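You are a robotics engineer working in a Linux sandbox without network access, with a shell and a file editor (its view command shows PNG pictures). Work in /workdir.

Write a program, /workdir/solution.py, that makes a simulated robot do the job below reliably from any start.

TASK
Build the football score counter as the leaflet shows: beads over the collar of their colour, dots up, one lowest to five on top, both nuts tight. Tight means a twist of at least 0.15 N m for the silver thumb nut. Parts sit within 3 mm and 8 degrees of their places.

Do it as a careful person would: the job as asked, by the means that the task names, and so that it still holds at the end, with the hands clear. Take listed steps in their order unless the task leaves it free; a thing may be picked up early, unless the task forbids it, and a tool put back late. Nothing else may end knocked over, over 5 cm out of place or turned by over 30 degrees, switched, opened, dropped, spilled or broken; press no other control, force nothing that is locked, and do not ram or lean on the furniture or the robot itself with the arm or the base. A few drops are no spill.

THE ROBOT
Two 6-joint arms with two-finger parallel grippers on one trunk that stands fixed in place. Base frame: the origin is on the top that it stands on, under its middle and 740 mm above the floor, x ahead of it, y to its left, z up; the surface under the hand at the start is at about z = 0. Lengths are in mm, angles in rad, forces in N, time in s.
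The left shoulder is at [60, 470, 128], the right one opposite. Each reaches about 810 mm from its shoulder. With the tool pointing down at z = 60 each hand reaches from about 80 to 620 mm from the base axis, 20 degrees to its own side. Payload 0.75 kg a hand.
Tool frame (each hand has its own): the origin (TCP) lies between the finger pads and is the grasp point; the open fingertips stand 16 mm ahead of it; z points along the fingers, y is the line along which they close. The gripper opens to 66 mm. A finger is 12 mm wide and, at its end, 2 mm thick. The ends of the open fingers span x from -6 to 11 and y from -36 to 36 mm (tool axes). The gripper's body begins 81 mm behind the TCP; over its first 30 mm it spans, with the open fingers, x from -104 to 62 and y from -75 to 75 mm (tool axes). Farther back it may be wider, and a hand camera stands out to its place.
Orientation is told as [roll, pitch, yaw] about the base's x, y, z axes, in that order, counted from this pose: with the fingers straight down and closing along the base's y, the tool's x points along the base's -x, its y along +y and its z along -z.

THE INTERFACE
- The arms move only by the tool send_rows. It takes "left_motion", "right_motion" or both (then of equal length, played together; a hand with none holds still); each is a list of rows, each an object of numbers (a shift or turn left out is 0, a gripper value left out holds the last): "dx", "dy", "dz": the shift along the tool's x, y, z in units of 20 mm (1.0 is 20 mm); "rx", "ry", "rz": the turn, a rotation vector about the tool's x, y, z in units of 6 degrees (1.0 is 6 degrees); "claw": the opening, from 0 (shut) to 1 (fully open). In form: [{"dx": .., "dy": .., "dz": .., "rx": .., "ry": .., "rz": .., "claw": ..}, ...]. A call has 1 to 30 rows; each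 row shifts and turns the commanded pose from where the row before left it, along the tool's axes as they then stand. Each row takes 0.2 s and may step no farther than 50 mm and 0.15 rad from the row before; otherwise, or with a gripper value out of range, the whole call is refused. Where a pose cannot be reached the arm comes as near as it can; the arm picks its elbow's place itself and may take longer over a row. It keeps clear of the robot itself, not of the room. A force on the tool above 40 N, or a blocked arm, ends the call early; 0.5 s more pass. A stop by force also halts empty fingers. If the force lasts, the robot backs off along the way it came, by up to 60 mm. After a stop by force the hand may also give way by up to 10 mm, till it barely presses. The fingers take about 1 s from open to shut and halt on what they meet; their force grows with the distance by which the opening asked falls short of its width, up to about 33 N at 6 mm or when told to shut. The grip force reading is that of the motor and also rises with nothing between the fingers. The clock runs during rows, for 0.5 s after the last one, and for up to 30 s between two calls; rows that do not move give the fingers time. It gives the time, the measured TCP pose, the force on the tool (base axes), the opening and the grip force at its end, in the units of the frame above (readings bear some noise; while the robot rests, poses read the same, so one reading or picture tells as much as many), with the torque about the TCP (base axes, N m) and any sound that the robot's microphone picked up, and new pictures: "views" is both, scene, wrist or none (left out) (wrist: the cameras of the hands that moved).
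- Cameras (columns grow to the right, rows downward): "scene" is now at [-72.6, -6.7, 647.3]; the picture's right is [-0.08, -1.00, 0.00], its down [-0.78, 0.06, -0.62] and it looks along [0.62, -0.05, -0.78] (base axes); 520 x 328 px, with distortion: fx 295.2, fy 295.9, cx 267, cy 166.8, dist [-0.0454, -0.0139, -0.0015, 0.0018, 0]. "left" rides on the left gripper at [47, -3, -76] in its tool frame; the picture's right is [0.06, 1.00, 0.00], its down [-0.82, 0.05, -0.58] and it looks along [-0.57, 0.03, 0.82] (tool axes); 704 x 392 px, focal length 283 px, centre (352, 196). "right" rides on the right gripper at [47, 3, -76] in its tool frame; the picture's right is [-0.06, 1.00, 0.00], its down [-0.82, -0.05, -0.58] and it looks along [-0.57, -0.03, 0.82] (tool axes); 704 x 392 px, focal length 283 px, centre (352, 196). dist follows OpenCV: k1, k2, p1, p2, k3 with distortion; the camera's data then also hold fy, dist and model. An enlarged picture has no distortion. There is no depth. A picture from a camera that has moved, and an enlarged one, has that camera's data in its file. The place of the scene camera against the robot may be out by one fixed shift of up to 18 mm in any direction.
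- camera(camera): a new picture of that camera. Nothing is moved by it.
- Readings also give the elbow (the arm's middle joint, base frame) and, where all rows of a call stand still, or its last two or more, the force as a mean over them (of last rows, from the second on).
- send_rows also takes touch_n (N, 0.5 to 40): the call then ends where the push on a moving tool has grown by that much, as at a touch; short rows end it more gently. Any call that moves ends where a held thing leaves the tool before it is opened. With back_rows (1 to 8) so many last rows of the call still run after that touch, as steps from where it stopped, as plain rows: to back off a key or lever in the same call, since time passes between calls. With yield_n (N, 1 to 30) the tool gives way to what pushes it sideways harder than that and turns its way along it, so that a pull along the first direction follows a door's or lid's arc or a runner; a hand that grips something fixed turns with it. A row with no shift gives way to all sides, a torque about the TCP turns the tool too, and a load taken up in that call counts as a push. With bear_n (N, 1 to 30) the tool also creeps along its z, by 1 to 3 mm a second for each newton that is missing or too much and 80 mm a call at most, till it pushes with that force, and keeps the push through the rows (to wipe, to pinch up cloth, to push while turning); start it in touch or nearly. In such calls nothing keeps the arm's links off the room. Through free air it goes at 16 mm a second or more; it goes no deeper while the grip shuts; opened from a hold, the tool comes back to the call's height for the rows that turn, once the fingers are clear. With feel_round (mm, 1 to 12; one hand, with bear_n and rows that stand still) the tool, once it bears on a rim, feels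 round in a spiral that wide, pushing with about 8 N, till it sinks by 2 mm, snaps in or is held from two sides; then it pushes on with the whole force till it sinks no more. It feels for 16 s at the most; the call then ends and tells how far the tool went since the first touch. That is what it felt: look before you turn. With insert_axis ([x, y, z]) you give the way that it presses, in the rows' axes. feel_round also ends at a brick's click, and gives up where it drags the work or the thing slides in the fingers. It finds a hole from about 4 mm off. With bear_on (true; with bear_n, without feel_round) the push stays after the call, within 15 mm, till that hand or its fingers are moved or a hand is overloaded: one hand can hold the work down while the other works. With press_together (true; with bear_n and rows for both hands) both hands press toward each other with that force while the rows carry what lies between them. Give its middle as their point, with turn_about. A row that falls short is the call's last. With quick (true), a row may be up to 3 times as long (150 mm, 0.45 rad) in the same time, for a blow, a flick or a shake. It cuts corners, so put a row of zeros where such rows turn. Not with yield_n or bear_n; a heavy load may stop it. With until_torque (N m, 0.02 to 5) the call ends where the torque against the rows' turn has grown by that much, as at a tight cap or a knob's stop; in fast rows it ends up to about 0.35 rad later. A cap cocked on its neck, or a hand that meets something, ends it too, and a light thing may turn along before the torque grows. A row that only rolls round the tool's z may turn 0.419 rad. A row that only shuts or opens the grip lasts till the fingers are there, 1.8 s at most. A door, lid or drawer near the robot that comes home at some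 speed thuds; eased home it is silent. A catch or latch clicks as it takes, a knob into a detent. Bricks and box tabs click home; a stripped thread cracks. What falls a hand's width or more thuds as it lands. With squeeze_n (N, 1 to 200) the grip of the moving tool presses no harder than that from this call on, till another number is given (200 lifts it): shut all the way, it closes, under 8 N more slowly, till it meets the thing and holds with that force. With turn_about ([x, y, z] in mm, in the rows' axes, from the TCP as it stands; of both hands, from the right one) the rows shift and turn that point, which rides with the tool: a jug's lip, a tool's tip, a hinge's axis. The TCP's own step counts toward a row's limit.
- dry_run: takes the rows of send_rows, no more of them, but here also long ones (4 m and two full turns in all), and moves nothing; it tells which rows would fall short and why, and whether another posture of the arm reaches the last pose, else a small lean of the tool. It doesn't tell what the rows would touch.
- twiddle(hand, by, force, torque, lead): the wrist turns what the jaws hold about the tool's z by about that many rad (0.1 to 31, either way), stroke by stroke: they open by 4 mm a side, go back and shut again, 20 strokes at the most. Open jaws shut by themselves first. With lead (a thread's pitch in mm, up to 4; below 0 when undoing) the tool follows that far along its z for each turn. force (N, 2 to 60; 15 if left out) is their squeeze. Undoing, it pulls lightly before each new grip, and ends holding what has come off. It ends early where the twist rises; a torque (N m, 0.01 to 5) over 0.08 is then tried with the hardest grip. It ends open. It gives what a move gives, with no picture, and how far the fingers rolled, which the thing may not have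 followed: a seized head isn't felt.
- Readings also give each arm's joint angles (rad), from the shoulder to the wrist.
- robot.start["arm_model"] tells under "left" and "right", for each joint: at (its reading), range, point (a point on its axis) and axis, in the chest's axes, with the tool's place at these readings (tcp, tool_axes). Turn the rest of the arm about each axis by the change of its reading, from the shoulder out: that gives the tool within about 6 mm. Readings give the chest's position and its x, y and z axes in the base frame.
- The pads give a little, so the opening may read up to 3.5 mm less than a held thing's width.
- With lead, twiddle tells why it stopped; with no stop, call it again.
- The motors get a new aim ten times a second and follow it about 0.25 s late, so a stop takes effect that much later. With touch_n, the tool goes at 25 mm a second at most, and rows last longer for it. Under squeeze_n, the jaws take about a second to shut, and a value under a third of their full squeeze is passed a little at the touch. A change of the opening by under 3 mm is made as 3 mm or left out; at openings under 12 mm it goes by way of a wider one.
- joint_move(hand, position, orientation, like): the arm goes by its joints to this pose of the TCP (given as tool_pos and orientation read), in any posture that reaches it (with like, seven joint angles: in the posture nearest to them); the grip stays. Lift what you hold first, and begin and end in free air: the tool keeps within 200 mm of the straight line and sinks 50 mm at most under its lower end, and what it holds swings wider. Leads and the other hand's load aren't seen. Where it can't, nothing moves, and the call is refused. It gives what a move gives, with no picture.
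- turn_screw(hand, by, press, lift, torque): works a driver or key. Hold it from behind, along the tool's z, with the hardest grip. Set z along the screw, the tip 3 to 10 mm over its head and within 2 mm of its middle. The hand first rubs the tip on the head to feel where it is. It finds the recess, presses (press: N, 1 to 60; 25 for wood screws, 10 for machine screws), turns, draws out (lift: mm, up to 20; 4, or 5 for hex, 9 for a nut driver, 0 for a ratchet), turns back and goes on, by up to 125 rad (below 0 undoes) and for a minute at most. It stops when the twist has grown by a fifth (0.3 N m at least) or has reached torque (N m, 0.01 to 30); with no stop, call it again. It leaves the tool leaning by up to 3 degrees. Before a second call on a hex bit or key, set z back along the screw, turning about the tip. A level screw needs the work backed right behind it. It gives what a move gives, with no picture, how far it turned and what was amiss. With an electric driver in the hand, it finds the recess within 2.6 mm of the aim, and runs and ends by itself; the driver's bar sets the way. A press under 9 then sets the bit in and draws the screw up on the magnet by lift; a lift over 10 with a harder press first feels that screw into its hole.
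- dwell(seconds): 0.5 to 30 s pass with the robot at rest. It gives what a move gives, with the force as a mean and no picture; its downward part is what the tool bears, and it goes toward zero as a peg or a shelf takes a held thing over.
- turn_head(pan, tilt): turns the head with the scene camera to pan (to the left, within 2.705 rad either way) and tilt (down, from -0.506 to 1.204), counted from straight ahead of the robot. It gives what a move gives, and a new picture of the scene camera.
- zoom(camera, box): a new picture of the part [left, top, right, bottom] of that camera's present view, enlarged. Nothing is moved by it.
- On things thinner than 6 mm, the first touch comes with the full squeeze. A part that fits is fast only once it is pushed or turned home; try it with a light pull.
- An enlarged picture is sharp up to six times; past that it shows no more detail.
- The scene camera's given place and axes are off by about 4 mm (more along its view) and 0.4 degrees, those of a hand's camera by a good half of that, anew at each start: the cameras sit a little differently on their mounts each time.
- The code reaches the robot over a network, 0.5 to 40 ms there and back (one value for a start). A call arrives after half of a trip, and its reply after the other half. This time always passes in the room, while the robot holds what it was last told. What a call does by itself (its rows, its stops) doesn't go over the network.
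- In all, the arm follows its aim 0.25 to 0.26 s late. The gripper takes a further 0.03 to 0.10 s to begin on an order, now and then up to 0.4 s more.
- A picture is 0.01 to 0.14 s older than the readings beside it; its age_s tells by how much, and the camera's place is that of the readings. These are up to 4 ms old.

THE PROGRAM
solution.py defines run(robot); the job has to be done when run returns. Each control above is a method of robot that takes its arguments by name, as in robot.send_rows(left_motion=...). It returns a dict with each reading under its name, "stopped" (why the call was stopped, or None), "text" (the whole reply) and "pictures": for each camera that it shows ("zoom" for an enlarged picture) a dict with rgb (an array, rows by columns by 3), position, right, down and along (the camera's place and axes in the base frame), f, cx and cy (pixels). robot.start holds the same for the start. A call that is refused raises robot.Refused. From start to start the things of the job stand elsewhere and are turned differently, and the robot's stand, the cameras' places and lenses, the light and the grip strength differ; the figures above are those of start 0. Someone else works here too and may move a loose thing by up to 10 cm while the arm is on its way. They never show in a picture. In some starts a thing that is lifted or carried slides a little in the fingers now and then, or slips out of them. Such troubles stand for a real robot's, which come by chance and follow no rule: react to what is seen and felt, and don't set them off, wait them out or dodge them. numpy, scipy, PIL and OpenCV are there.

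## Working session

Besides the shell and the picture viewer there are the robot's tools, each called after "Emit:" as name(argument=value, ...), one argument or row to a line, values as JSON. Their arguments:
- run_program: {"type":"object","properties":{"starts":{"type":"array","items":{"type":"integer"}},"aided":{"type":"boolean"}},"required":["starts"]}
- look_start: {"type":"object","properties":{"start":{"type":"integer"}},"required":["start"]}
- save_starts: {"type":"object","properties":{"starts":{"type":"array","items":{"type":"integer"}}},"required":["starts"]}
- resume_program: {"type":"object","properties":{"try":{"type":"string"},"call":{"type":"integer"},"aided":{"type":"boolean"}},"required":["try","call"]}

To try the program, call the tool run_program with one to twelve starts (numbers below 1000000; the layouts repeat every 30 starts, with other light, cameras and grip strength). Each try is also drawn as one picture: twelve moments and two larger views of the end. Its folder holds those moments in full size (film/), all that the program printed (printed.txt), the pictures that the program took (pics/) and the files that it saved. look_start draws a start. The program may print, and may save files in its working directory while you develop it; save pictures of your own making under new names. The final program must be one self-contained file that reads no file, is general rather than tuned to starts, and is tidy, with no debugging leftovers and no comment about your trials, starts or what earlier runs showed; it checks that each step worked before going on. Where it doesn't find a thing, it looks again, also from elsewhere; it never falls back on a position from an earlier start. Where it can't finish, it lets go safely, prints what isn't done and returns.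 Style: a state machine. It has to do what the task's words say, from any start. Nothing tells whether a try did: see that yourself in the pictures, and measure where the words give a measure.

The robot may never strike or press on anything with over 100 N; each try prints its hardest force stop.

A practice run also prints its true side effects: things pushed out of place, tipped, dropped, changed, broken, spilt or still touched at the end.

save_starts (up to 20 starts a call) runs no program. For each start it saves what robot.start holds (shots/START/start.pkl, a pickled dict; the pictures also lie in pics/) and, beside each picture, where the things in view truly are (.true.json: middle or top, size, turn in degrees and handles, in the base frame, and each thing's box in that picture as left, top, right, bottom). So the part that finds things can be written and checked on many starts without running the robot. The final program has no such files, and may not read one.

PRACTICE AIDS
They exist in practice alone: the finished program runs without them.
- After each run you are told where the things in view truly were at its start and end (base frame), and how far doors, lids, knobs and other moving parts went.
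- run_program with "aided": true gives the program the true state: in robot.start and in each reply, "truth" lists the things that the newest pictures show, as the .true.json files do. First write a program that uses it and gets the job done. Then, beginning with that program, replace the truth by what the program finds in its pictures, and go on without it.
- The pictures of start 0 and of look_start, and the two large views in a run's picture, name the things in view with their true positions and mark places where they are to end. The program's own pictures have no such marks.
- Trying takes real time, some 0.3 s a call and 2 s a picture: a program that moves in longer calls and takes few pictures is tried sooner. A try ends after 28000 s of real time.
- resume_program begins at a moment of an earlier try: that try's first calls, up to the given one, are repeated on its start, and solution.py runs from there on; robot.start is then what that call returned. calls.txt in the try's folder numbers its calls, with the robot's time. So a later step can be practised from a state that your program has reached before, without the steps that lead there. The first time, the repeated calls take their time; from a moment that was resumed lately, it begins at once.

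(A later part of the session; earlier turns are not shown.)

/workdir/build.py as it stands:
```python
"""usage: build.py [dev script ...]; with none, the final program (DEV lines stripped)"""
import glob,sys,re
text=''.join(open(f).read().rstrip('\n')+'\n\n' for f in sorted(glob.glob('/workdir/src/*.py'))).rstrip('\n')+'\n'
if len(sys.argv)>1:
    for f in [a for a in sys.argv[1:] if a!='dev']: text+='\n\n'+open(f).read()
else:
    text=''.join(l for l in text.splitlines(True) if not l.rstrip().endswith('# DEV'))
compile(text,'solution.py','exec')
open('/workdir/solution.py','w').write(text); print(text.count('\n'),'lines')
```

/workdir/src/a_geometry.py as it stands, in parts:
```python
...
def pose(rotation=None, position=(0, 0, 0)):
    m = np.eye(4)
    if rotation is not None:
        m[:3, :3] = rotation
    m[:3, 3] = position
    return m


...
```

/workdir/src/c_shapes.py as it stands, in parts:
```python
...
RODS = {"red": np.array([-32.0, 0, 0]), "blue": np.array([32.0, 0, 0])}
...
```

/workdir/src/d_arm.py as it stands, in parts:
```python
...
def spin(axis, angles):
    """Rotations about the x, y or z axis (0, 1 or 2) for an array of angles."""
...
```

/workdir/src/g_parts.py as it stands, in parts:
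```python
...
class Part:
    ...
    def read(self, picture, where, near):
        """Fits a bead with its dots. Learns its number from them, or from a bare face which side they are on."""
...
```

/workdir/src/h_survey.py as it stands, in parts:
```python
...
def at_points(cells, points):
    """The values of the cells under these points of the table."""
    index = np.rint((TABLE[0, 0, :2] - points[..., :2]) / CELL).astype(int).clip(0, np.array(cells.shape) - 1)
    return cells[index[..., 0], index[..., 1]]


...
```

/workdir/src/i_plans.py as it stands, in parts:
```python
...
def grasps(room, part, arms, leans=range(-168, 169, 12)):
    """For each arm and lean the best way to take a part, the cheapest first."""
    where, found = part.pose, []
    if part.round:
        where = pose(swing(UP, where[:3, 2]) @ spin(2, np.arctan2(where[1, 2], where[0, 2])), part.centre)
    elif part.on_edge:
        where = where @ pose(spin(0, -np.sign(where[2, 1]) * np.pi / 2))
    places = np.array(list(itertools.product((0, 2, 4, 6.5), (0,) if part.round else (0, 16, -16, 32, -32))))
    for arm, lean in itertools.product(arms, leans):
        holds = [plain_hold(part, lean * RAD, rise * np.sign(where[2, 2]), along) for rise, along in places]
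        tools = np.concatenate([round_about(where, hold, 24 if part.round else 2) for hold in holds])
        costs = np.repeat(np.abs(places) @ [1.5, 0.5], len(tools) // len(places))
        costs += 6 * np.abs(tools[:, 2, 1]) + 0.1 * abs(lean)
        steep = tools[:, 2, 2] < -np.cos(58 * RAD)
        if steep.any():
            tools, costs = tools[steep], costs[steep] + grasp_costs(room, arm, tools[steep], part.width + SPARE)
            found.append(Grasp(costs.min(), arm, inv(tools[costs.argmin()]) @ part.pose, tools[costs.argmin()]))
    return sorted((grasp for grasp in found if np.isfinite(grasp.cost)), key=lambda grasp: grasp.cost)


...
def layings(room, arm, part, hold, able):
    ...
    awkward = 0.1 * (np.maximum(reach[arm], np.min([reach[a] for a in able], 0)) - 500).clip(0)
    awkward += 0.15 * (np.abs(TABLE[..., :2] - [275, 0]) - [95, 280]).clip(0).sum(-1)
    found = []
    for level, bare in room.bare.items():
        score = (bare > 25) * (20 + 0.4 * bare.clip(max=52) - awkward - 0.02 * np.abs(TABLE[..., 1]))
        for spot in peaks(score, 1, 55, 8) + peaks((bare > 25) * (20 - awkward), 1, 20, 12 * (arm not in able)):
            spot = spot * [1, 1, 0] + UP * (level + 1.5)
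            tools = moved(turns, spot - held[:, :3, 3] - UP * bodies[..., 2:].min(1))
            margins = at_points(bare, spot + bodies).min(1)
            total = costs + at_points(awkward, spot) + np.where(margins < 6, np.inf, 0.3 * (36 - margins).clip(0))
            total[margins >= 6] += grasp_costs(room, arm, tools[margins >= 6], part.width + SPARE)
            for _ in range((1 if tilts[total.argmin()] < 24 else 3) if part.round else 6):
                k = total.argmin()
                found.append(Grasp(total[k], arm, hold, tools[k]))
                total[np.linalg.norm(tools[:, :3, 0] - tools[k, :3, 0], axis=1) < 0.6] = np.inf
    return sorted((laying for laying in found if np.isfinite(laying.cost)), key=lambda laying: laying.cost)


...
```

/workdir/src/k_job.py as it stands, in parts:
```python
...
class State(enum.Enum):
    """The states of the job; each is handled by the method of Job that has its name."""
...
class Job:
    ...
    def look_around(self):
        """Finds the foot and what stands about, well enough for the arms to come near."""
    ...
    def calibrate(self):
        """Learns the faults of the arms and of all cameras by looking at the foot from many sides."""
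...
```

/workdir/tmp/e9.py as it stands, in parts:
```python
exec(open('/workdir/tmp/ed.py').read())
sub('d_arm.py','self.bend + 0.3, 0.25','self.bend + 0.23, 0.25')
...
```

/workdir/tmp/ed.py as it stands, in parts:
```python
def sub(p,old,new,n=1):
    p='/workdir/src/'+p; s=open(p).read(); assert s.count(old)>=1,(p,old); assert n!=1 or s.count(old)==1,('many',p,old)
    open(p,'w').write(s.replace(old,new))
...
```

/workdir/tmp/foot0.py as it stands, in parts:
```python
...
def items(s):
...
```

```bash
cd /workdir && sed -n 440,470p runs/032_start306/calls.txt | cut -c1-200; grep -n "DROPPED\|TROUBLE\|shift \| off " runs/032_start306/log.txt | head -30; cat src/d_arm.py
```

```text
440 508.3 s zoom
441 511.4 s send_rows
442 511.4 s camera
443 513.2 s send_rows
444 513.3 s camera
445 515.1 s send_rows
446 516.0 s send_rows
447 517.4 s send_rows
448 519.1 s send_rows
449 519.1 s camera
450 521.3 s send_rows
451 522.5 s send_rows
452 523.2 s joint_move
453 524.2 s send_rows
454 526.7 s send_rows
455 526.7 s camera
456 526.8 s zoom
457 526.8 s zoom
458 526.8 s zoom
459 526.9 s zoom
460 526.9 s zoom
461 526.9 s zoom
462 527.2 s zoom
463 527.3 s zoom
464 527.4 s zoom
465 527.8 s zoom
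466 528.0 s zoom
467 528.1 s zoom
468 531.3 s send_rows
469 531.3 s camera
470 531.4 s zoom
14:  off [1.23 0.84 0.59 0.62 0.64 1.43 0.97 1.18 0.67 0.49] shift [ 3.27  3.13 -2.37] foot [249.74  44.95] -15.62
55:TROUBLE 126 AIM the blue bead 1 DROPPED at [ 311. -192.  130.]
244:TROUBLE 424 AIM the red bead 5 DROPPED at [161. 219. 192.]
311:TROUBLE 522 AIM the end bar DROPPED at [337. 216. 188.]
329:TROUBLE 544 PICK the end bar the end bar is not where it was seen
348:TROUBLE 567 PICK the end bar the end bar is not where it was seen
367:TROUBLE 592 PICK the end bar the end bar is not where it was seen
386:TROUBLE 617 PICK the end bar the end bar is not where it was seen
404:TROUBLE 642 PICK the end bar the end bar is not where it was seen
422:TROUBLE 667 PICK the end bar the end bar is not where it was seen
440:TROUBLE 691 PICK the end bar the end bar is not where it was seen
458:TROUBLE 716 PICK the end bar the end bar is not where it was seen
476:TROUBLE 744 PICK the end bar the end bar is not where it was seen
495:TROUBLE 775 PICK the end bar the fingers have missed the end bar
520:TROUBLE 811 FIND_PART the end bar the end bar is not to be seen

# ---------------------------------------------------------------- the arms

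JOINTS = [0, 1, 3, 4, 5, 6]
FULL_OPENING = 66.0
SWIVEL = 1.31    # so far the shoulder may turn toward the trunk
# A joint hangs off its aim by SAG for each N m of load, and friction holds it back by TRAIL (rad).
SAG = np.array([0, 4.3, 1.5, 0, 0, 0]) / 1000
TRAIL, TRAIL_GROWTH = np.array([[2.5, 10, 7.5, 2.5, 3.5, 3.3], [0, 1.8, 0, 0, 0, 0]]) / 1000
RUN_UP = np.array([13, 52, 30, 18, 22, 18]) / 1000
# What the readings do not tell: joint offsets, give under load (rad per N m), the camera's mount.
OFFSETS, GIVE, MOUNT = slice(0, 6), slice(6, 12), slice(12, 18)
FAULTS_MEAN = np.r_[np.zeros(6), np.array([0, 0.15, 0.2, 0.5, 0.5, 0]) * RAD, np.zeros(6)]
FAULTS_SPREAD = np.r_[np.array([1, 1, 1, 2, 2, 2, 1e-3, 0.08, 0.1, 0.25, 0.25, 1e-3]) * RAD,
                      np.full(3, 2.5), np.full(3, 0.25 * RAD)]


class Trouble(Exception):
    """A step did not work out."""


class Blocked(Trouble):
    """A move was not begun, since there is no way for it."""


def spin(axis, angles):
    """Rotations about the x, y or z axis (0, 1 or 2) for an array of angles."""
    i, j = (axis + 1) % 3, (axis + 2) % 3
    m = np.zeros(np.shape(angles) + (3, 3))
    m[..., axis, axis] = 1
    m[..., i, i] = m[..., j, j] = np.cos(angles)
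    m[..., j, i] = np.sin(angles)
    m[..., i, j] = -m[..., j, i]
    return m


class Linkage:
    """The kinematics of one arm; all methods take arrays of postures or poses."""

    def __init__(self, model, chest):
        point = np.array(model["point"]) + chest
        side = np.sign(model["axis"][0][2])
        self.shoulder, upper = point[1], point[3] - point[1]
        self.upper, self.fore = norm(upper), norm(point[5] - point[3])
        self.hand = norm(np.array(model["tcp"]) + chest - point[5])
        self.bend = np.arctan2(upper @ heading(side * model["at"][0]), upper[2]) - model["at"][1]
        self.limits = np.array(model["range"])[JOINTS].T + [[0.12], [-0.12]]
        self.limits[0, 2], self.limits[0, 4] = self.bend + 0.23, 0.25    # clear of the singular postures
        self.limits[:, 0] = -SWIVEL, SWIVEL    # clear of the trunk

    def links(self, q):
        """Poses of the upper arm (at the shoulder), the forearm (at the elbow) and the tool."""
        q = np.moveaxis(np.asarray(q, float), -1, 0)
        frames = np.zeros((3,) + q.shape[1:] + (4, 4))
        frames[..., 3, 3] = 1
        upper, fore, tool = frames
        swivel = spin(2, q[0])
        upper[..., :3, :3] = swivel @ spin(1, q[1] + self.bend)
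        fore[..., :3, :3] = swivel @ spin(1, q[1] + q[2]) @ spin(2, q[3])
        tool[..., :3, :3] = fore[..., :3, :3] @ spin(1, q[4]) @ spin(2, q[5])
        upper[..., :3, 3] = self.shoulder
        fore[..., :3, 3] = self.shoulder + self.upper * upper[..., :3, 2]
        tool[..., :3, 3] = fore[..., :3, 3] + self.fore * fore[..., :3, 2] + self.hand * tool[..., :3, 2]
        return upper, fore, tool

    def tool(self, q):
        return self.links(q)[2]

    def posture(self, tools):
        """Joint angles with the elbow up; a pose out of reach comes out with the arm straight."""
        tools = np.asarray(tools, float)
        x, y, z = np.moveaxis(tools[..., :3, 3] - self.hand * tools[..., :3, 2] - self.shoulder, -1, 0)
        cos = (x * x + y * y + z * z - self.upper ** 2 - self.fore ** 2) / (2 * self.upper * self.fore)
        elbow = np.arccos(np.clip(cos, -1, 1))
        lean = np.arctan2(np.hypot(x, y), z) - np.arctan2(self.fore * np.sin(elbow),
                                                          self.upper + self.fore * np.cos(elbow))
        swivel = np.arctan2(y, x)
        m = np.swapaxes(spin(2, swivel) @ spin(1, lean + elbow), -1, -2) @ tools[..., :3, :3]
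        return np.stack([swivel, lean - self.bend, elbow + self.bend, np.arctan2(m[..., 1, 2], m[..., 0, 2]),
                         np.arccos(np.clip(m[..., 2, 2], -1, 1)), np.arctan2(m[..., 2, 1], -m[..., 2, 0])], -1)

    def allows(self, q, spare=0.0):
        return np.all((q >= self.limits[0] + spare) & (q <= self.limits[1] - spare), -1) & (np.abs(q[..., 3]) < 1.7)

    def loads(self, q):
        """Rough torques (N m) of the arm's weight about its joints."""
        upper, fore, tool = self.links(q)
        elbow = fore[..., :3, 3]
        wrist = elbow + self.fore * fore[..., :3, 2]
        hand = tool[..., :3, 3] - 10 * tool[..., :3, 0] - 120 * tool[..., :3, 2]

        def torque(axis, pivot, *masses):
            return sum((axis * np.cross(at - pivot, -0.00981 * kg * UP)).sum(-1) for kg, at in masses)

        outer = [(0.7, (elbow + wrist) / 2), (0.8, hand)]
        shoulder = torque(upper[..., :3, 1], self.shoulder, (0.8, (self.shoulder + elbow) / 2), *outer)
        return np.stack([0 * shoulder, shoulder, torque(upper[..., :3, 1], elbow, *outer),
                         torque(fore[..., :3, 2], wrist, outer[1]), torque(fore[..., :3, 1], wrist, outer[1]),
                         0 * shoulder], -1)

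    def jacobian(self, q, point):
        """Shift of a point of the tool, and turn of the tool, for a change of each joint."""
        here = self.tool(q) @ pose(None, point)
        return np.stack([gap(here, m @ pose(None, point)) for m in self.tool(q + 1e-5 * np.eye(6))], 1) / 1e-5


class Arm:
    """One arm. Postures and poses are true ones, that is, corrected by the faults found so far."""

    def __init__(self, robot, name, readings):
        self.robot, self.name, self.readings = robot, name, readings
        self.linkage = Linkage(robot.start["arm_model"][name], np.round(robot.start["chest position"]))
        self.faults = FAULTS_MEAN.copy()
        self.aim = self.read_tool()
        self.lens = inv(self.aim) @ shot_pose(robot.start["pictures"][name])
        self.synced = False
        self.pulling = np.zeros(6)    # the way each joint was last drawn
        self.part, self.hold = None, None    # what it holds, and that part's pose in the tool's frame
        self.way_out = None    # the pose to draw back to while the hand is among things
        self.failed = []    # postures at which the present step went wrong

    def read(self, what):
        return self.readings[f"{self.name}_{what}"]

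    def read_tool(self):
        return pose(Rotation.from_euler("xyz", self.read("orientation")).as_matrix() @ TOOL_DOWN,
                    self.read("tool_pos"))

    def bending(self, q, faults=None):
        faults = self.faults if faults is None else faults
        return faults[OFFSETS] + faults[GIVE] * self.linkage.loads(q)

    def true_posture(self, read_tool, faults=None):
        q = self.linkage.posture(read_tool)
        return q + self.bending(q, faults)

    def as_read(self, q):
        return q - self.bending(q - self.bending(q))

    def mount(self, faults=None):
        """The camera's pose in the tool's frame."""
        return nudged(self.lens, (self.faults if faults is None else faults)[MOUNT])

    @property
    def posture(self):
        return self.true_posture(self.read_tool())

    @property
    def tool(self):
        return self.linkage.tool(self.posture)

    @property
    def opening(self):
        return float(self.read("opening"))

    def note(self, reply):
        if reply.get("heard") or (reply["stopped"] and "torque" not in reply["stopped"]): log("REPLY", reply["time_s"], self.name, reply["stopped"], reply.get("heard"))  # DEV
        self.readings.update({key: value for key, value in reply.items() if key != "pictures"})
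        return reply

    def play(self, rows, **options):
        return self.note(self.robot.send_rows(**{f"{self.name}_motion": rows}, **options))

    def step_to(self, aim):
        """A short move by the joints. It is more exact than rows, and leaves the aim known."""
        self.aim = self.linkage.tool(aim)
        turn = Rotation.from_matrix(self.aim[:3, :3] @ TOOL_DOWN).as_euler("xyz")
        reply = self.robot.joint_move(hand=self.name, position=self.aim[:3, 3].tolist(), orientation=turn.tolist())
        self.synced = not self.note(reply)["stopped"]

    def sync(self):
        """Makes the aim known again after a stop, without moving the arm."""
        if not self.synced:
            self.pulling = np.zeros(6)
            self.step_to(self.lead(self.linkage.posture(self.read_tool()), 0))

    def lead(self, q, way):
        """The aim that draws each joint to q (as read) in the given way; a way of 0 just holds it."""
        loads = self.linkage.loads(q)
        return q - SAG * loads + way * (TRAIL + TRAIL_GROWTH * np.abs(loads))

    def rows_for(self, aims):
        tools = np.concatenate([[self.aim], self.linkage.tool(aims)])
        steps = [inv(a) @ b for a, b in zip(tools, tools[1:])]
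        return [dict(zip(("dx", "dy", "dz", "rx", "ry", "rz"),
                         np.r_[step[:3, 3] / 20, rotvec(step[:3, :3]) / (6 * RAD)].tolist())) for step in steps]

    def accepts(self, path):
        """Whether the robot would follow these postures; only an arm that is much folded or swivelled needs asking."""
        path = np.asarray(path)
        if path[:, 2].max() < 2.3 and np.abs(path[:, 0]).max() < SWIVEL - 0.05:
            return True
        picks = np.linspace(0, len(path) - 1, min(len(path), 30)).round().astype(int)
        rows = self.rows_for(self.lead(self.as_read(path[picks]), 0))
        return "short" not in self.robot.dry_run(**{f"{self.name}_motion": rows})["text"]

    def send(self, aims, claw=None, **options):
        """Sends the motors through these aims. Tells why it stopped early, if it did."""
        for first in range(0, len(aims), 30):
            part = aims[first:first + 30]
            rows = self.rows_for(part)
            if claw is not None:
                rows[0]["claw"] = float(np.clip(claw / FULL_OPENING, 0, 1))
            reply = self.play(rows, **options)
            self.aim = self.linkage.tool(part[-1])
            if reply["stopped"] or "short by" in reply["text"]:
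                self.synced = False
                return reply["stopped"] or "it fell short"
        return None

    def follow(self, path, **options):
        """Goes through these postures, one a row, leading each joint by as much as it trails."""
        self.sync()
        path = self.as_read(np.asarray(path))
        at, ways = self.linkage.posture(self.read_tool()), []
        for q in path:
            moving = np.abs(q - at) > 0.001
            self.pulling = np.where(moving, np.sign(q - at), self.pulling)
            at = np.where(moving, q, at)
            ways.append(0.8 * self.pulling)
        return self.send(self.lead(path, np.array(ways)), **options)

    def glide(self, goal, speed=60.0):
        """Moves the tool straight to a pose (mm/s)."""
        path = self.linkage.posture(straight(self.tool, goal, speed))
        stopped = self.follow(path)
        if stopped:
            raise Trouble(f"the {self.name} hand was stopped: {stopped}")

    def trim(self, goal):
        """Makes up for what a glide has fallen short of its goal by."""
        if norm(gap(self.tool, goal)[:3]) > 1.2:
            wanted, aim = self.as_read(self.linkage.posture(goal)), self.linkage.posture(self.aim)
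            short = wanted - self.linkage.posture(self.read_tool())
            way = np.sign(short)
            turning = (way != self.pulling) & (np.abs(short) > 0.003)
            aim = np.where(turning, self.lead(wanted, 0.8 * way), aim + short * (way == self.pulling))
            self.pulling = np.where(turning, way, self.pulling)
            self.send(np.array([aim, aim]))

    def roll(self, by, step, **options):
        """Turns the hand about its own axis, `step` rad a row. Tells why it stopped early, if it did."""
        self.sync()
        count = int(np.clip(np.ceil(abs(by) / step), 1, 30))
        reply = self.play([{"rz": by / count / (6 * RAD)}] * count, **options)
        self.aim = self.aim @ pose(spin(2, by))
        self.synced = not reply["stopped"] and "short by" not in reply["text"]
        return reply["stopped"]

    def settle(self, goal, point=(0, 0, 0), aside=0.5, height=1.0, tries=5):
        """Brings a point of the tool to where the pose `goal` has it. Each try comes from above with
        a run-up of all joints, so that friction acts alike and the last miss can be made up for."""
        tip, wanted = pose(None, point), self.linkage.posture(goal)
        way = np.array([1, 1, 1, -1, -1, 1])
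        aim = self.lead(self.as_read(wanted), way)
        for attempt in range(tries + 1):
            miss = gap(self.tool @ tip, goal @ tip)
            done = norm(miss[:2]) < aside and abs(miss[2]) < height and norm(miss[3:]) < 0.9 * RAD
            if done or attempt == tries:
                log('  settle', attempt, done, miss[:3])  # DEV
                return done
            if attempt:
                gain = np.repeat([1.0 if attempt == 1 else 0.7, 0.3], 3)
                aim = aim + np.linalg.solve(self.linkage.jacobian(wanted, point), gain * miss)
            self.step_to(aim - way * RUN_UP)
            self.step_to(aim)
            self.pulling = way

    def grip(self, opening, squeeze=200):
        """Sets the fingers (mm, N), and waits for them."""
        self.sync()
        rows = [{"claw": float(np.clip(opening / FULL_OPENING, 0, 1))}, {}]
        self.synced = not self.play(rows, squeeze_n=squeeze)["stopped"]

    def let_go(self, opening):
        for _ in range(3):
            self.grip(opening)
            if self.opening > opening - 4:
                self.part = None
                return
        raise Trouble(f"the {self.name} fingers do not open")

    def holds(self, part):
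        return abs(self.opening - part.width + 1) < 5

    def look(self, at=None, span=None):
        """A picture of the hand's camera; with `at` and `span`, enlarged round these mm of the room."""
        if at is None:
            shot = self.robot.camera(camera=self.name)["pictures"][self.name]
        else:
            seen = apply(inv(self.tool @ self.mount()), at)
            box = zoom_box(self.robot.start["pictures"][self.name], seen, span)
            shot = self.robot.zoom(camera=self.name, box=box)["pictures"]["zoom"]
        picture = Picture(shot)
        picture.read_tool = picture.pose @ inv(self.lens)
        picture.tool = self.linkage.tool(self.true_posture(picture.read_tool))
        picture.pose = picture.tool @ self.mount()
        self.cover(picture)
        return picture

    def cover(self, picture, part=False):
        """Marks what the fingers, or else the part between them, hide in a picture of the hand's camera."""
        fingers = [finger_points(self.opening, 80, 2.0) * [1, side, 1] for side in (-1, 1)]
        for body in [apply(self.hold, 1.1 * self.part.points())] if part else fingers:
            picture.hidden |= picture.hull(apply(picture.pose @ inv(self.mount()), body), 0.7)


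def zoom_box(shot, seen, span):
    """The part of a camera's view that shows `span` mm from top to bottom round a point of its frame."""
    size = np.array(shot["rgb"].shape[1::-1], float)
    depth = max(seen[2], 1.0)
    box = size * np.clip(shot["f"] * span / depth / size[1], 1 / 6, 1)
    corner = np.clip(shot["f"] * seen[:2] / depth + [shot["cx"], shot["cy"]] - box / 2, 0, size - box)
    return [float(value) for value in np.r_[corner, corner + box]]


def finger_points(opening, pitch, grow=0.0):
    """Points on the finger at the tool's +y side, a wedge that grows toward its root."""
    points = []
    for share in np.linspace(0, 1, int(78 / pitch) + 2):
        wide, thick = 6 + 22 * share + grow, 2.5 + 20 * share + grow
        points += [(x, opening / 2 + y, 16 + grow - 78 * share)
                   for x in np.linspace(-wide, wide, int(2 * wide / pitch) + 2) for y in (-grow, thick)]
    return np.array(points)


def straight(start, goal, speed):
    """Poses for the rows of a straight move that slows down toward its end."""
    step = gap(start, goal)
    rows = int(np.ceil(max(norm(step[:3]) / speed, norm(step[3:]) / 0.4) * 5 * 1.3)) + 1
    return np.array([nudged(start, share * step) for share in eased(rows)])


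def eased(rows):
    """Shares of the way for so many rows, with short steps at both ends."""
    middle = np.arange(rows) + 0.5
    steps = np.minimum(np.minimum(middle / 1.5, (rows - middle) / 2.5), 1)
    return np.cumsum(steps) / steps.sum()
```

```bash
cd /workdir && cat > dev/edge.py <<'EOF'
import pickle
class _Proxy:
    def __init__(self, robot, start): self._r, self.start = robot, start
    def __getattr__(self, k): return getattr(self._r, k)
def run(robot):
    first = pickle.load(open('/workdir/shots/306/start.pkl', 'rb'))
    job = Job(_Proxy(robot, first))
    job.arms[0].readings.update({k: v for k, v in robot.start.items() if k != 'pictures'})
    job.room.stacks = dict.fromkeys(RODS, 5)
    job.run()
EOF
python build.py dev/edge.py && python tmp/lint.py | grep -v "unused local"; awk 'length>120 && !/# DEV$/' src/*.py | head; grep -n "def log" -A6 src/a_geometry.py
```

```text
2485 lines
unused globals set()
unused attrs/methods {'tighten', 'give_up', 'survey', 'run_down', 'pick', 'calibrate', 'shift_foot', 'look_around', 'find_part', 'start_nut', 'reach_nut', 'thread', 'choose_grasp'}
long lines 0 120
25:def log(*a, loud=False):  # DEV
26-    t = ' '.join('%.2f' % x if isinstance(x, (float, np.floating)) else str(x) for x in a)  # DEV
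27-    open('log.txt', 'a').write(t + '\n')  # DEV
28-    if loud: print(t)  # DEV
29-
30-# ---------------------------------------------------------------- geometry
31-
```

Emit:
resume_program(
  try="032_start306",
  call=454,
)

```text
start 306: the program ran to its end; ended at 988 s after 412 calls; force stops 0; side effects: none; picture: runs/034_start306/film.png
truly, at the start (base frame, mm): score counter foot middle [253.0, 42.0, 94.0], turned -16.0 degrees; red number one bead middle [141.0, 131.0, 17.0], turned 137.0 degrees; red number two bead middle [141.0, 279.0, 17.0], turned 26.0 degrees; red number three bead middle [297.0, 325.0, 17.0], turned 72.0 degrees; red number four bead middle [235.0, 300.0, 17.0], turned -90.0 degrees; red number five bead middle [165.0, 214.0, 17.0], turned -114.0 degrees; blue number one bead middle [321.0, -224.0, 17.0], turned 2.0 degrees; blue number two bead middle [239.0, -256.0, 17.0], turned 40.0 degrees; blue number three bead middle [312.0, -307.0, 17.0], turned 93.0 degrees; blue number four bead middle [329.0, -94.0, 14.0], turned -65.0 degrees; blue number five bead middle [168.0, -281.0, 17.0], turned -152.0 degrees; counter end bar middle [339.0, 212.0, 14.0], turned -27.0 degrees; silver thumb nut middle [227.0, 248.0, 18.0], turned -55.0 degrees; silver thumb nut middle [292.0, -154.0, 18.0], turned 123.0 degrees; red bead board middle [230.0, 230.0, 8.0], turned -90.0 degrees; score counter leaflet middle [522.0, -18.0, 133.0], turned -90.0 degrees
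truly, at the end (base frame, mm): score counter foot middle [253.0, 42.0, 94.0], turned -16.0 degrees; red number one bead middle [223.0, 50.0, 34.0], turned -157.0 degrees; red number two bead middle [223.0, 50.0, 52.0], turned 63.0 degrees; red number three bead middle [223.0, 50.0, 70.0], turned 33.0 degrees; red number four bead middle [222.0, 50.0, 88.0], turned -79.0 degrees; red number five bead middle [223.0, 51.0, 106.0], turned -84.0 degrees; blue number one bead middle [285.0, 32.0, 34.0], turned -2.0 degrees; blue number two bead middle [284.0, 33.0, 52.0], turned 44.0 degrees; blue number three bead middle [284.0, 33.0, 70.0], turned 89.0 degrees; blue number four bead middle [284.0, 33.0, 88.0], turned 28.0 degrees; blue number five bead middle [284.0, 33.0, 106.0], turned -164.0 degrees; counter end bar middle [343.0, 208.0, 24.0], turned 0.0 degrees; silver thumb nut middle [228.0, 251.0, 18.0], turned -56.0 degrees; silver thumb nut middle [292.0, -155.0, 18.0], turned 122.0 degrees; red-striped towel middle [296.0, 471.0, 20.0], its own corners [[391.0, 548.0, 2.0], [324.0, 463.0, 1.0], [233.0, 393.0, 1.0], [249.0, 580.0, 1.0]], 24% lying open; table football ball middle [232.0, -384.0, 22.0], turned 76.0 degrees
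Not done (the right hand's camera does not show the foot as expected): the end bar, a tight nut on the red rod, a tight nut on the blue rod.
```

```bash
cd /workdir && cut -c1-200 runs/034_start306/log.txt | head -60
```

```text
527 LOOK_AROUND
  scene foot [ 0.41 -3.08  2.26] [ 0.35  0.09 -0.46] [0.82 0.78 0.85 0.94]
527 CALIBRATE
  view left 0.33
  view left 0.53
  view left 0.35
  view left 0.46
  view left 0.34
TROUBLE 553 CALIBRATE the end bar the left hand's camera does not show the foot as expected
553 RECOVER
555 LOOK_AROUND
  scene foot [-2.58 -0.04  0.03] [ 0.36  0.08 -0.44] [0.81 0.78 0.85 0.95]
558 CALIBRATE
  view left 0.71
  view left 0.41
  view left 0.34
  view left 0.73
  view left 0.33
TROUBLE 580 CALIBRATE the end bar the left hand's camera does not show the foot as expected
580 RECOVER
583 LOOK_AROUND
  scene foot [-2.5  -0.05 -0.09] [ 0.35  0.08 -0.46] [0.81 0.77 0.87 0.95]
589 CALIBRATE
  view left 0.58
  view left 0.40
  view left 0.76
  view left 0.73
  view left 0.42
TROUBLE 611 CALIBRATE the end bar the left hand's camera does not show the foot as expected
611 RECOVER
614 LOOK_AROUND
  scene foot [-2.53 -0.06  0.06] [ 0.35  0.08 -0.46] [0.81 0.77 0.88 0.94]
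619 CALIBRATE
  view left 0.33
  view left 0.54
  view left 0.36
  view left 0.44
  view left 0.43
TROUBLE 644 CALIBRATE the end bar the left hand's camera does not show the foot as expected
644 RECOVER
646 LOOK_AROUND
  scene foot [-2.51 -0.06 -0.08] [ 0.35  0.09 -0.44] [0.81 0.77 0.87 0.94]
649 CALIBRATE
  view left 0.68
  view left 0.40
  view left 0.34
  view left 0.74
  view left 0.42
TROUBLE 671 CALIBRATE the end bar the left hand's camera does not show the foot as expected
671 RECOVER
674 LOOK_AROUND
  scene foot [-2.56 -0.08  0.06] [ 0.35  0.09 -0.48] [0.81 0.77 0.87 0.94]
680 CALIBRATE
  view left 0.58
  view left 0.38
  view left 0.76
  view left 0.78
  view left 0.40
TROUBLE 703 CALIBRATE the end bar the left hand's camera does not show the foot as expected
703 RECOVER
```

```bash
cd /workdir && cat > dev/calonly.py <<'EOF'
import pickle
def run(robot):
    job = Job(robot)
    job.look_around(); job.calibrate()
    pickle.dump(dict(faults=[a.faults for a in job.arms], shift=job.head.shift, foot=job.room.foot, limits=[a.linkage.limits for a in job.arms]), open('cal.pkl', 'wb'))
EOF
python build.py dev/calonly.py
```

```text
2480 lines
```

Emit:
run_program(
  starts=[306],
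)

```text
start 306: the program ran to its end; ended at 68 s after 44 calls; force stops 0; side effects: none; picture: runs/035_start306/film.png
truly, at the start (base frame, mm): score counter foot middle [253.0, 42.0, 94.0], turned -16.0 degrees; red number one bead middle [141.0, 131.0, 17.0], turned 137.0 degrees; red number two bead middle [141.0, 279.0, 17.0], turned 26.0 degrees; red number three bead middle [297.0, 325.0, 17.0], turned 72.0 degrees; red number four bead middle [235.0, 300.0, 17.0], turned -90.0 degrees; red number five bead middle [165.0, 214.0, 17.0], turned -114.0 degrees; blue number one bead middle [321.0, -224.0, 17.0], turned 2.0 degrees; blue number two bead middle [239.0, -256.0, 17.0], turned 40.0 degrees; blue number three bead middle [312.0, -307.0, 17.0], turned 93.0 degrees; blue number four bead middle [329.0, -94.0, 14.0], turned -65.0 degrees; blue number five bead middle [168.0, -281.0, 17.0], turned -152.0 degrees; counter end bar middle [339.0, 212.0, 14.0], turned -27.0 degrees; silver thumb nut middle [227.0, 248.0, 18.0], turned -55.0 degrees; silver thumb nut middle [292.0, -154.0, 18.0], turned 123.0 degrees; red bead board middle [230.0, 230.0, 8.0], turned -90.0 degrees; score counter leaflet middle [522.0, -18.0, 133.0], turned -90.0 degrees
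truly, at the end (base frame, mm): score counter foot middle [253.0, 42.0, 94.0], turned -16.0 degrees; red number one bead middle [141.0, 131.0, 17.0], turned 137.0 degrees; red number two bead middle [141.0, 279.0, 17.0], turned 26.0 degrees; red number three bead middle [297.0, 325.0, 17.0], turned 72.0 degrees; red number four bead middle [235.0, 300.0, 17.0], turned -90.0 degrees; red number five bead middle [165.0, 214.0, 17.0], turned -114.0 degrees; blue number one bead middle [321.0, -224.0, 17.0], turned 2.0 degrees; blue number two bead middle [239.0, -256.0, 17.0], turned 40.0 degrees; blue number three bead middle [312.0, -307.0, 17.0], turned 93.0 degrees; blue number four bead middle [329.0, -94.0, 14.0], turned -65.0 degrees; blue number five bead middle [168.0, -281.0, 17.0], turned -152.0 degrees; counter end bar middle [339.0, 212.0, 14.0], turned -27.0 degrees; silver thumb nut middle [227.0, 248.0, 18.0], turned -55.0 degrees; silver thumb nut middle [292.0, -154.0, 18.0], turned 123.0 degrees; red-striped towel middle [296.0, 471.0, 20.0], its own corners [[391.0, 548.0, 2.0], [324.0, 463.0, 1.0], [233.0, 393.0, 1.0], [249.0, 580.0, 1.0]], 24% lying open; table football ball middle [232.0, -384.0, 22.0], turned 76.0 degrees
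```

```bash
cd /workdir && cat > dev/edge.py <<'EOF'
import pickle
class _Proxy:
    def __init__(self, robot, start): self._r, self.start = robot, start
    def __getattr__(self, k): return getattr(self._r, k)
def run(robot):
    first = pickle.load(open('/workdir/shots/306/start.pkl', 'rb'))
    cal = pickle.load(open('/workdir/runs/035_start306/cal.pkl', 'rb'))
    job = Job(_Proxy(robot, first))
    job.arms[0].readings.update({k: v for k, v in robot.start.items() if k != 'pictures'})
    job.room.stacks = dict.fromkeys(RODS, 5)
    for a, f, l in zip(job.arms, cal['faults'], cal['limits']): a.faults = f; a.linkage.limits = l
    job.head.shift, job.room.foot, job.calibrated = cal['shift'], cal['foot'], True
    job.look_around = lambda: State.SURVEY
    job.run()
EOF
python build.py dev/edge.py
```

```text
2489 lines
```

Emit:
resume_program(
  try="032_start306",
  call=454,
)

```text
start 306: the program ran to its end; ended at 681 s after 238 calls; force stops 0; side effects: none; picture: runs/036_start306/film.png
truly, at the start (base frame, mm): score counter foot middle [253.0, 42.0, 94.0], turned -16.0 degrees; red number one bead middle [141.0, 131.0, 17.0], turned 137.0 degrees; red number two bead middle [141.0, 279.0, 17.0], turned 26.0 degrees; red number three bead middle [297.0, 325.0, 17.0], turned 72.0 degrees; red number four bead middle [235.0, 300.0, 17.0], turned -90.0 degrees; red number five bead middle [165.0, 214.0, 17.0], turned -114.0 degrees; blue number one bead middle [321.0, -224.0, 17.0], turned 2.0 degrees; blue number two bead middle [239.0, -256.0, 17.0], turned 40.0 degrees; blue number three bead middle [312.0, -307.0, 17.0], turned 93.0 degrees; blue number four bead middle [329.0, -94.0, 14.0], turned -65.0 degrees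; blue number five bead middle [168.0, -281.0, 17.0], turned -152.0 degrees; counter end bar middle [339.0, 212.0, 14.0], turned -27.0 degrees; silver thumb nut middle [227.0, 248.0, 18.0], turned -55.0 degrees; silver thumb nut middle [292.0, -154.0, 18.0], turned 123.0 degrees; red bead board middle [230.0, 230.0, 8.0], turned -90.0 degrees; score counter leaflet middle [522.0, -18.0, 133.0], turned -90.0 degrees
truly, at the end (base frame, mm): score counter foot middle [253.0, 42.0, 94.0], turned -16.0 degrees; red number one bead middle [223.0, 50.0, 34.0], turned -157.0 degrees; red number two bead middle [223.0, 50.0, 52.0], turned 63.0 degrees; red number three bead middle [223.0, 50.0, 70.0], turned 33.0 degrees; red number four bead middle [222.0, 50.0, 88.0], turned -79.0 degrees; red number five bead middle [223.0, 51.0, 106.0], turned -84.0 degrees; blue number one bead middle [285.0, 32.0, 34.0], turned -2.0 degrees; blue number two bead middle [284.0, 33.0, 52.0], turned 44.0 degrees; blue number three bead middle [284.0, 33.0, 70.0], turned 89.0 degrees; blue number four bead middle [284.0, 33.0, 88.0], turned 28.0 degrees; blue number five bead middle [284.0, 33.0, 106.0], turned -164.0 degrees; counter end bar middle [191.0, 216.0, 24.0], turned -99.0 degrees; silver thumb nut middle [229.0, 251.0, 18.0], turned -56.0 degrees; silver thumb nut middle [292.0, -155.0, 18.0], turned 122.0 degrees; red-striped towel middle [296.0, 471.0, 20.0], its own corners [[391.0, 548.0, 2.0], [324.0, 463.0, 1.0], [233.0, 393.0, 1.0], [249.0, 580.0, 1.0]], 24% lying open; table football ball middle [232.0, -384.0, 22.0], turned 76.0 degrees
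Not done (the end bar cannot be taken where it lies): the end bar, a tight nut on the red rod, a tight nut on the blue rod.
```

```bash
cd /workdir && cut -c1-200 runs/036_start306/log.txt | head -90
```

```text
527 LOOK_AROUND
527 SURVEY
  scene foot [-0.29  0.11  0.04] [0.36 0.07 0.23] [0.82 0.77 0.85 0.95]
  at [249.6   44.33] -15.66 over -19.20
527 FIND_PART
  seen bar 0 [351.74 217.15  -0.69] tilt 42.33 q 0.25
  seen bar 0 [289.86 393.43  18.51] tilt 12.43 q 0.21
  seen bar 0 [350.92 216.21   0.15] tilt 38.63 q 0.25
  seen bar 0 [335.89 210.3   27.44] tilt 89.59 q 0.55
  seen bar 0 [293.81 396.76  24.9 ] tilt 98.71 q 0.22
  seen bar 0 [335.99 210.33  27.35] tilt 89.54 q 0.57
  seen bar 0 [243.    36.95 182.59] tilt 38.19 q 0.26
527 CHOOSE_GRASP
  plan the end bar [337.88 211.28  24.56] tilt 89.54 left cost 8.15 hold [-0. -0.  9.] [ 0.  57.3 -0. ]
527 PICK
  close the end bar by [-0.86 -1.65  3.07] tilt 90.64 turned 1.16 q 0.63
  close the end bar by [ 0.21 -0.2  -0.8 ] tilt 90.19 turned 0.46 q 0.64
  miss [-0.86 -0.5  -2.27] [ 0.39 -0.2   1.28]
  close the end bar by [ 0.93  0.13 -0.9 ] tilt 89.66 turned 0.20 q 0.52
  hold [-1.34  0.02  7.8 ] axis [ 0.2  57.3   0.06] open 13.00 force 32.50
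544 AIM
544 LAY_DOWN
  lay the end bar [184.95 219.49  34.45] tilt 128.06 tool 38.00 8.40
558 SURVEY
  scene foot [-0.24  0.1   0.01] [0.35 0.06 0.22] [0.82 0.78 0.85 0.94]
  at [249.6   44.33] -15.66 over -19.20
562 FIND_PART
  seen bar 0 [183.16 216.37  30.29] tilt 31.65 q 0.72
562 CHOOSE_GRASP
TROUBLE 562 CHOOSE_GRASP the end bar the end bar cannot be taken where it lies
562 RECOVER
565 SURVEY
  scene foot [-0.29  0.11  0.07] [0.36 0.05 0.23] [0.82 0.77 0.85 0.95]
  at [249.6   44.33] -15.66 over -19.20
565 FIND_PART
  seen bar 0 [183.15 216.42  30.28] tilt 31.64 q 0.72
565 CHOOSE_GRASP
TROUBLE 565 CHOOSE_GRASP the end bar the end bar cannot be taken where it lies
565 RECOVER
568 SURVEY
  scene foot [-0.22  0.13 -0.1 ] [0.37 0.1  0.23] [0.81 0.77 0.85 0.95]
  at [249.6   44.33] -15.66 over -19.20
568 FIND_PART
  seen bar 0 [183.27 216.46  30.01] tilt 31.63 q 0.71
  seen bar 0 [183.26 216.51  30.05] tilt 31.69 q 0.71
  seen bar 0 [291.05 395.05  16.22] tilt 13.11 q 0.22
  seen bar 0 [182.73 216.68  29.2 ] tilt 148.44 q 0.45
  seen bar 0 [177.49 222.65  11.88] tilt 71.39 q 0.40
  seen bar 0 [294.08 396.87  24.96] tilt 97.54 q 0.21
  seen bar 0 [243.11  36.77 182.42] tilt 39.21 q 0.25
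  seen bar 0 [256.62  43.81 168.4 ] tilt 38.49 q 0.15
  seen bar 0 [186.43 219.76  33.6 ] tilt 3.02 q 0.48
  seen bar 0 [187.49 219.19  24.08] tilt 31.75 q 0.71
  seen bar 0 [176.81 222.1    6.02] tilt 87.07 q 0.31
  seen bar 0 [179.07 219.45  11.75] tilt 77.66 q 0.38
  seen bar 0 [242.18  49.47 172.13] tilt 27.25 q 0.29
  seen bar 0 [332.44 446.98  18.26] tilt 28.11 q 0.18
  seen bar 0 [350.73 450.39   8.35] tilt 88.12 q 0.19
  seen bar 0 [233.61  44.72 179.13] tilt 0.00 q 0.00
  seen bar 0 [184.87 222.04  10.21] tilt 5.29 q 0.29
  seen bar 0 [187.5  228.09  12.62] tilt 34.48 q 0.18
  seen bar 0 [ 439.59 -110.63   14.13] tilt 1.96 q 0.40
  seen bar 0 [174.44 226.82   7.67] tilt 107.89 q 0.32
  seen bar 0 [181.72 223.34   3.94] tilt 59.42 q 0.22
  seen bar 0 [ 433.75 -106.13   10.33] tilt 84.31 q 0.44
  seen bar 0 [248.46  37.98 183.67] tilt 42.13 q 0.45
  seen bar 0 [244.02  49.9  172.49] tilt 20.99 q 0.28
  seen bar 0 [233.6   44.18 179.29] tilt 0.00 q 0.00
TROUBLE 597 FIND_PART the end bar the end bar is not to be seen
597 RECOVER
599 SURVEY
  scene foot [-1.21 -0.75 -0.18] [0.32 0.09 0.17] [0.81 0.77 0.88 0.95]
  at [249.6   44.33] -15.66 over -19.20
599 FIND_PART
  seen bar 0 [182.6  215.81  29.2 ] tilt 31.50 q 0.70
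599 CHOOSE_GRASP
TROUBLE 599 CHOOSE_GRASP the end bar the end bar cannot be taken where it lies
599 RECOVER
603 SURVEY
  scene foot [-1.23 -0.75 -0.24] [0.32 0.12 0.18] [0.81 0.77 0.88 0.95]
  at [249.6   44.33] -15.66 over -19.20
603 FIND_PART
  seen bar 0 [182.56 215.79  29.32] tilt 31.51 q 0.70
603 CHOOSE_GRASP
TROUBLE 603 CHOOSE_GRASP the end bar the end bar cannot be taken where it lies
603 RECOVER
605 SURVEY
  scene foot [-1.22 -0.74 -0.22] [0.32 0.09 0.2 ] [0.82 0.77 0.88 0.95]
  at [249.6   44.33] -15.66 over -19.20
605 FIND_PART
```

View /workdir/runs/036_start306/film.png

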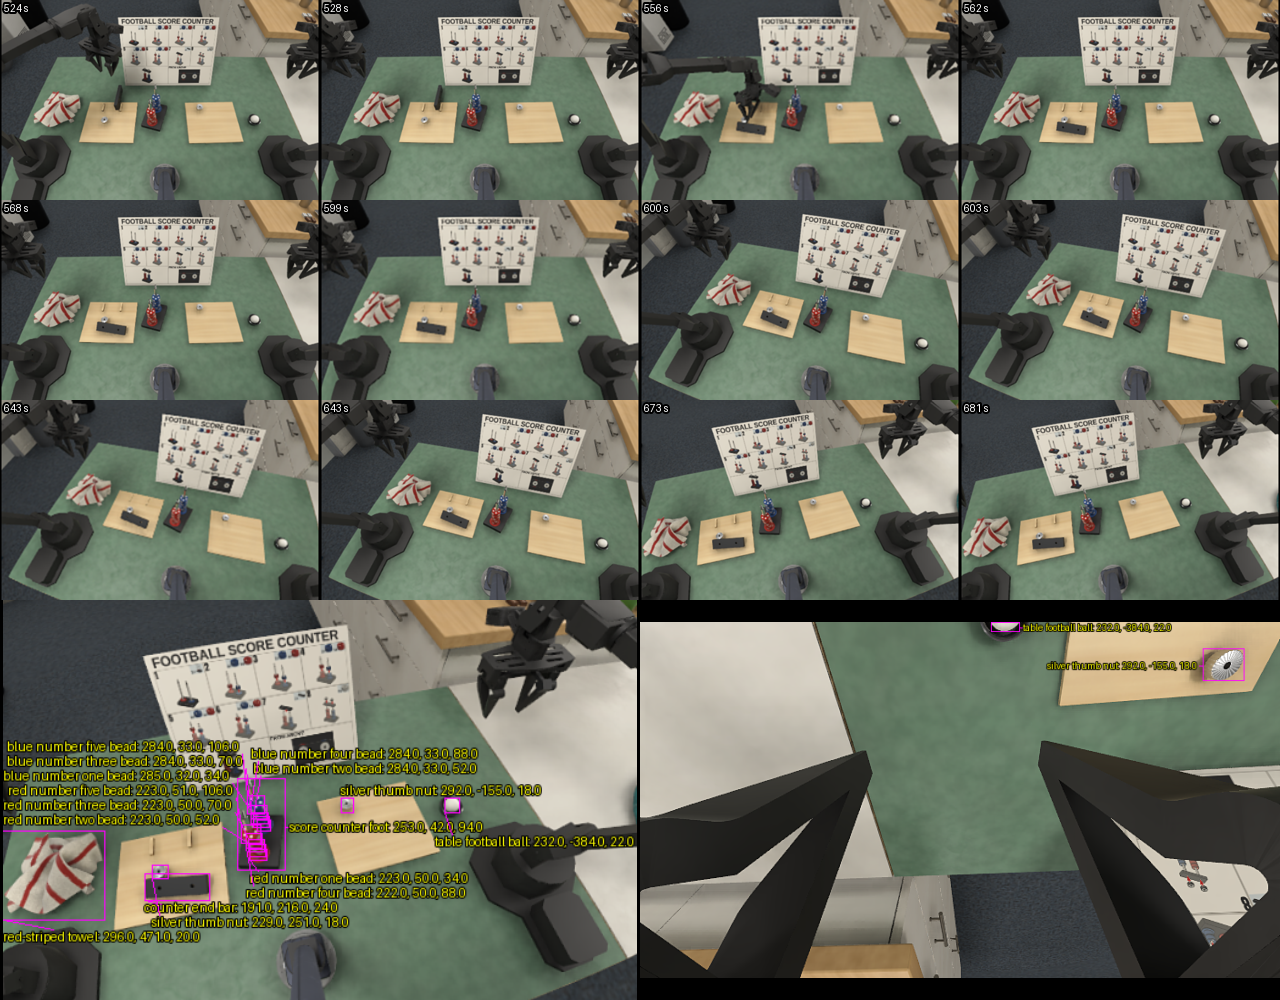

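```bash
cd /workdir && cat tmp/ed.py; python - <<'EOF'
exec(open('/workdir/tmp/ed.py').read())
sub('src/i_plans.py', """        where = where @ pose(spin(0, -np.sign(where[2, 1]) * np.pi / 2))
""", """        where = where @ pose(spin(0, -np.sign(where[2, 1]) * np.pi / 2))
    else:    # a bar that leans far is taken a little askew, and rights itself in the grip
        where = where @ pose(spin(0, where[2, 1].clip(-0.33, 0.33) - where[2, 1]))
""")
sub('src/i_plans.py', """            margins = at_points(bare, spot + bodies).min(1)
""", """            margins = at_points(bare, spot + bodies).min(1) - 16 * part.on_edge
""")
EOF
grep -h "plan the end bar" runs/031*/log.txt runs/029*/log.txt runs/028*/log.txt runs/032*/log.txt| awk '{for(i=1;i<=NF;i++) if($i=="tilt") print $(i+1)}' | sort -n | tail -8; grep -n "5[56][0-9]\.[0-9] s" runs/036_start306/calls.txt | head -30
```

```text
def sub(p,old,new,n=1):
    p='/workdir/src/'+p; s=open(p).read(); assert s.count(old)>=1,(p,old); assert n!=1 or s.count(old)==1,('many',p,old)
    open(p,'w').write(s.replace(old,new))
def between(p,a,b,new):
    p='/workdir/src/'+p; s=open(p).read(); i=s.index(a); j=s.index(b,i+1) if b else len(s)
    open(p,'w').write(s[:i]+new+s[j:])
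29.96
29.96
29.96
29.96
29.98
29.99
30.02
30.02
482:482 552.3 s send_rows
483:483 553.5 s send_rows
484:484 555.6 s send_rows
485:485 557.9 s send_rows
486:486 562.1 s send_rows
487:487 562.1 s camera
488:488 562.1 s zoom
489:489 562.2 s zoom
490:490 562.2 s zoom
491:491 562.3 s zoom
492:492 562.3 s zoom
493:493 562.3 s zoom
494:494 562.7 s zoom
495:495 562.9 s zoom
496:496 564.0 s joint_move
497:497 565.4 s send_rows
498:498 565.4 s camera
499:499 565.4 s zoom
500:500 565.5 s zoom
501:501 565.5 s zoom
502:502 565.5 s zoom
503:503 565.5 s zoom
504:504 565.6 s zoom
505:505 565.9 s zoom
506:506 566.1 s zoom
507:507 567.2 s joint_move
508:508 568.1 s send_rows
509:509 568.1 s camera
510:510 568.2 s zoom
511:511 568.2 s zoomTraceback (most recent call last):
  File "<stdin>", line 2, in <module>
  File "<string>", line 2, in sub
FileNotFoundError: [Errno 2] No such file or directory: '/workdir/src/src/i_plans.py'
```

```bash
cd /workdir && grep "plan the end bar" runs/031*/log.txt runs/029*/log.txt runs/028*/log.txt runs/032*/log.txt| awk '{for(i=1;i<=NF;i++) if($i=="tilt" && $(i+1)>15) print}' | cut -c1-200
```

```text
runs/031_start144/log.txt:  plan the end bar [371.68 245.15  19.69] tilt 15.42 left cost 17.82 hold [ 1.35  0.   15.36] [-11.91  -0.   -56.04]
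runs/031_start149/log.txt:  plan the end bar [402.36 378.69  11.89] tilt 16.89 left cost 14.33 hold [ 0.  -0.  15.5] [  0.   -0.  -57.3]
runs/028_start3/log.txt:  plan the end bar [381.88 296.97  14.28] tilt 26.41 left cost 17.87 hold [ 0.   0.  15.5] [ -0.    0.  -57.3]
runs/032_start303/log.txt:  plan the end bar [395.97 290.5   14.64] tilt 25.98 left cost 16.54 hold [ 0.   0.  15.5] [  0.   -0.  -57.3]
runs/032_start306/log.txt:  plan the end bar [ 168.66 -250.44   38.55] tilt 29.96 right cost 68.02 hold [ 0. -0.  9.] [ 11.91   0.   -56.04]
runs/032_start306/log.txt:  plan the end bar [ 167.14 -254.67   36.33] tilt 30.02 right cost 68.91 hold [0. 0. 9.] [-11.91  -0.   -56.04]
runs/032_start306/log.txt:  plan the end bar [ 160.47 -266.78   29.44] tilt 29.98 right cost 70.53 hold [0. 0. 9.] [  0.    0.  -57.3]
runs/032_start306/log.txt:  plan the end bar [ 164.69 -260.27   32.75] tilt 29.96 right cost 70.39 hold [0. 0. 9.] [ -0.   -0.  -57.3]
runs/032_start306/log.txt:  plan the end bar [ 168.87 -252.95   36.97] tilt 29.96 right cost 71.04 hold [0. 0. 9.] [-11.91   0.   -56.04]
runs/032_start306/log.txt:  plan the end bar [ 171.66 -253.27   36.86] tilt 29.96 right cost 74.82 hold [0. 0. 9.] [-23.3    0.   -52.34]
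runs/032_start306/log.txt:  plan the end bar [ 169.34 -251.37   37.83] tilt 29.94 right cost 76.60 hold [ 0. -0.  9.] [ 23.3    0.   -52.34]
runs/032_start306/log.txt:  plan the end bar [ 172.69 -254.75   35.91] tilt 30.02 right cost 85.60 hold [ 0. -0.  9.] [ -0.    0.  -57.3]
runs/032_start306/log.txt:  plan the end bar [ 169.84 -251.11   38.06] tilt 29.99 right cost 84.00 hold [0. 0. 9.] [-23.3   -0.   -52.34]
runs/032_start306/log.txt:  plan the end bar [ 153.69 -254.15   36.38] tilt 29.96 right cost 76.51 hold [-0.  0.  9.] [ 42.58  -0.   -38.34]
```

```bash
cd /workdir && python - <<'EOF'
exec(open('/workdir/tmp/ed.py').read())
sub('i_plans.py', """        where = where @ pose(spin(0, -np.sign(where[2, 1]) * np.pi / 2))
""", """        where = where @ pose(spin(0, -np.sign(where[2, 1]) * np.pi / 2))
    else:    # a bar that leans far is taken a little askew, and rights itself in the grip
        where = where @ pose(spin(0, where[2, 1].clip(-0.33, 0.33) - where[2, 1]))
""")
sub('i_plans.py', """            margins = at_points(bare, spot + bodies).min(1)
""", """            margins = at_points(bare, spot + bodies).min(1) - 16 * part.on_edge
""")
EOF
python build.py dev/edge.py
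```

```text
2491 lines
```

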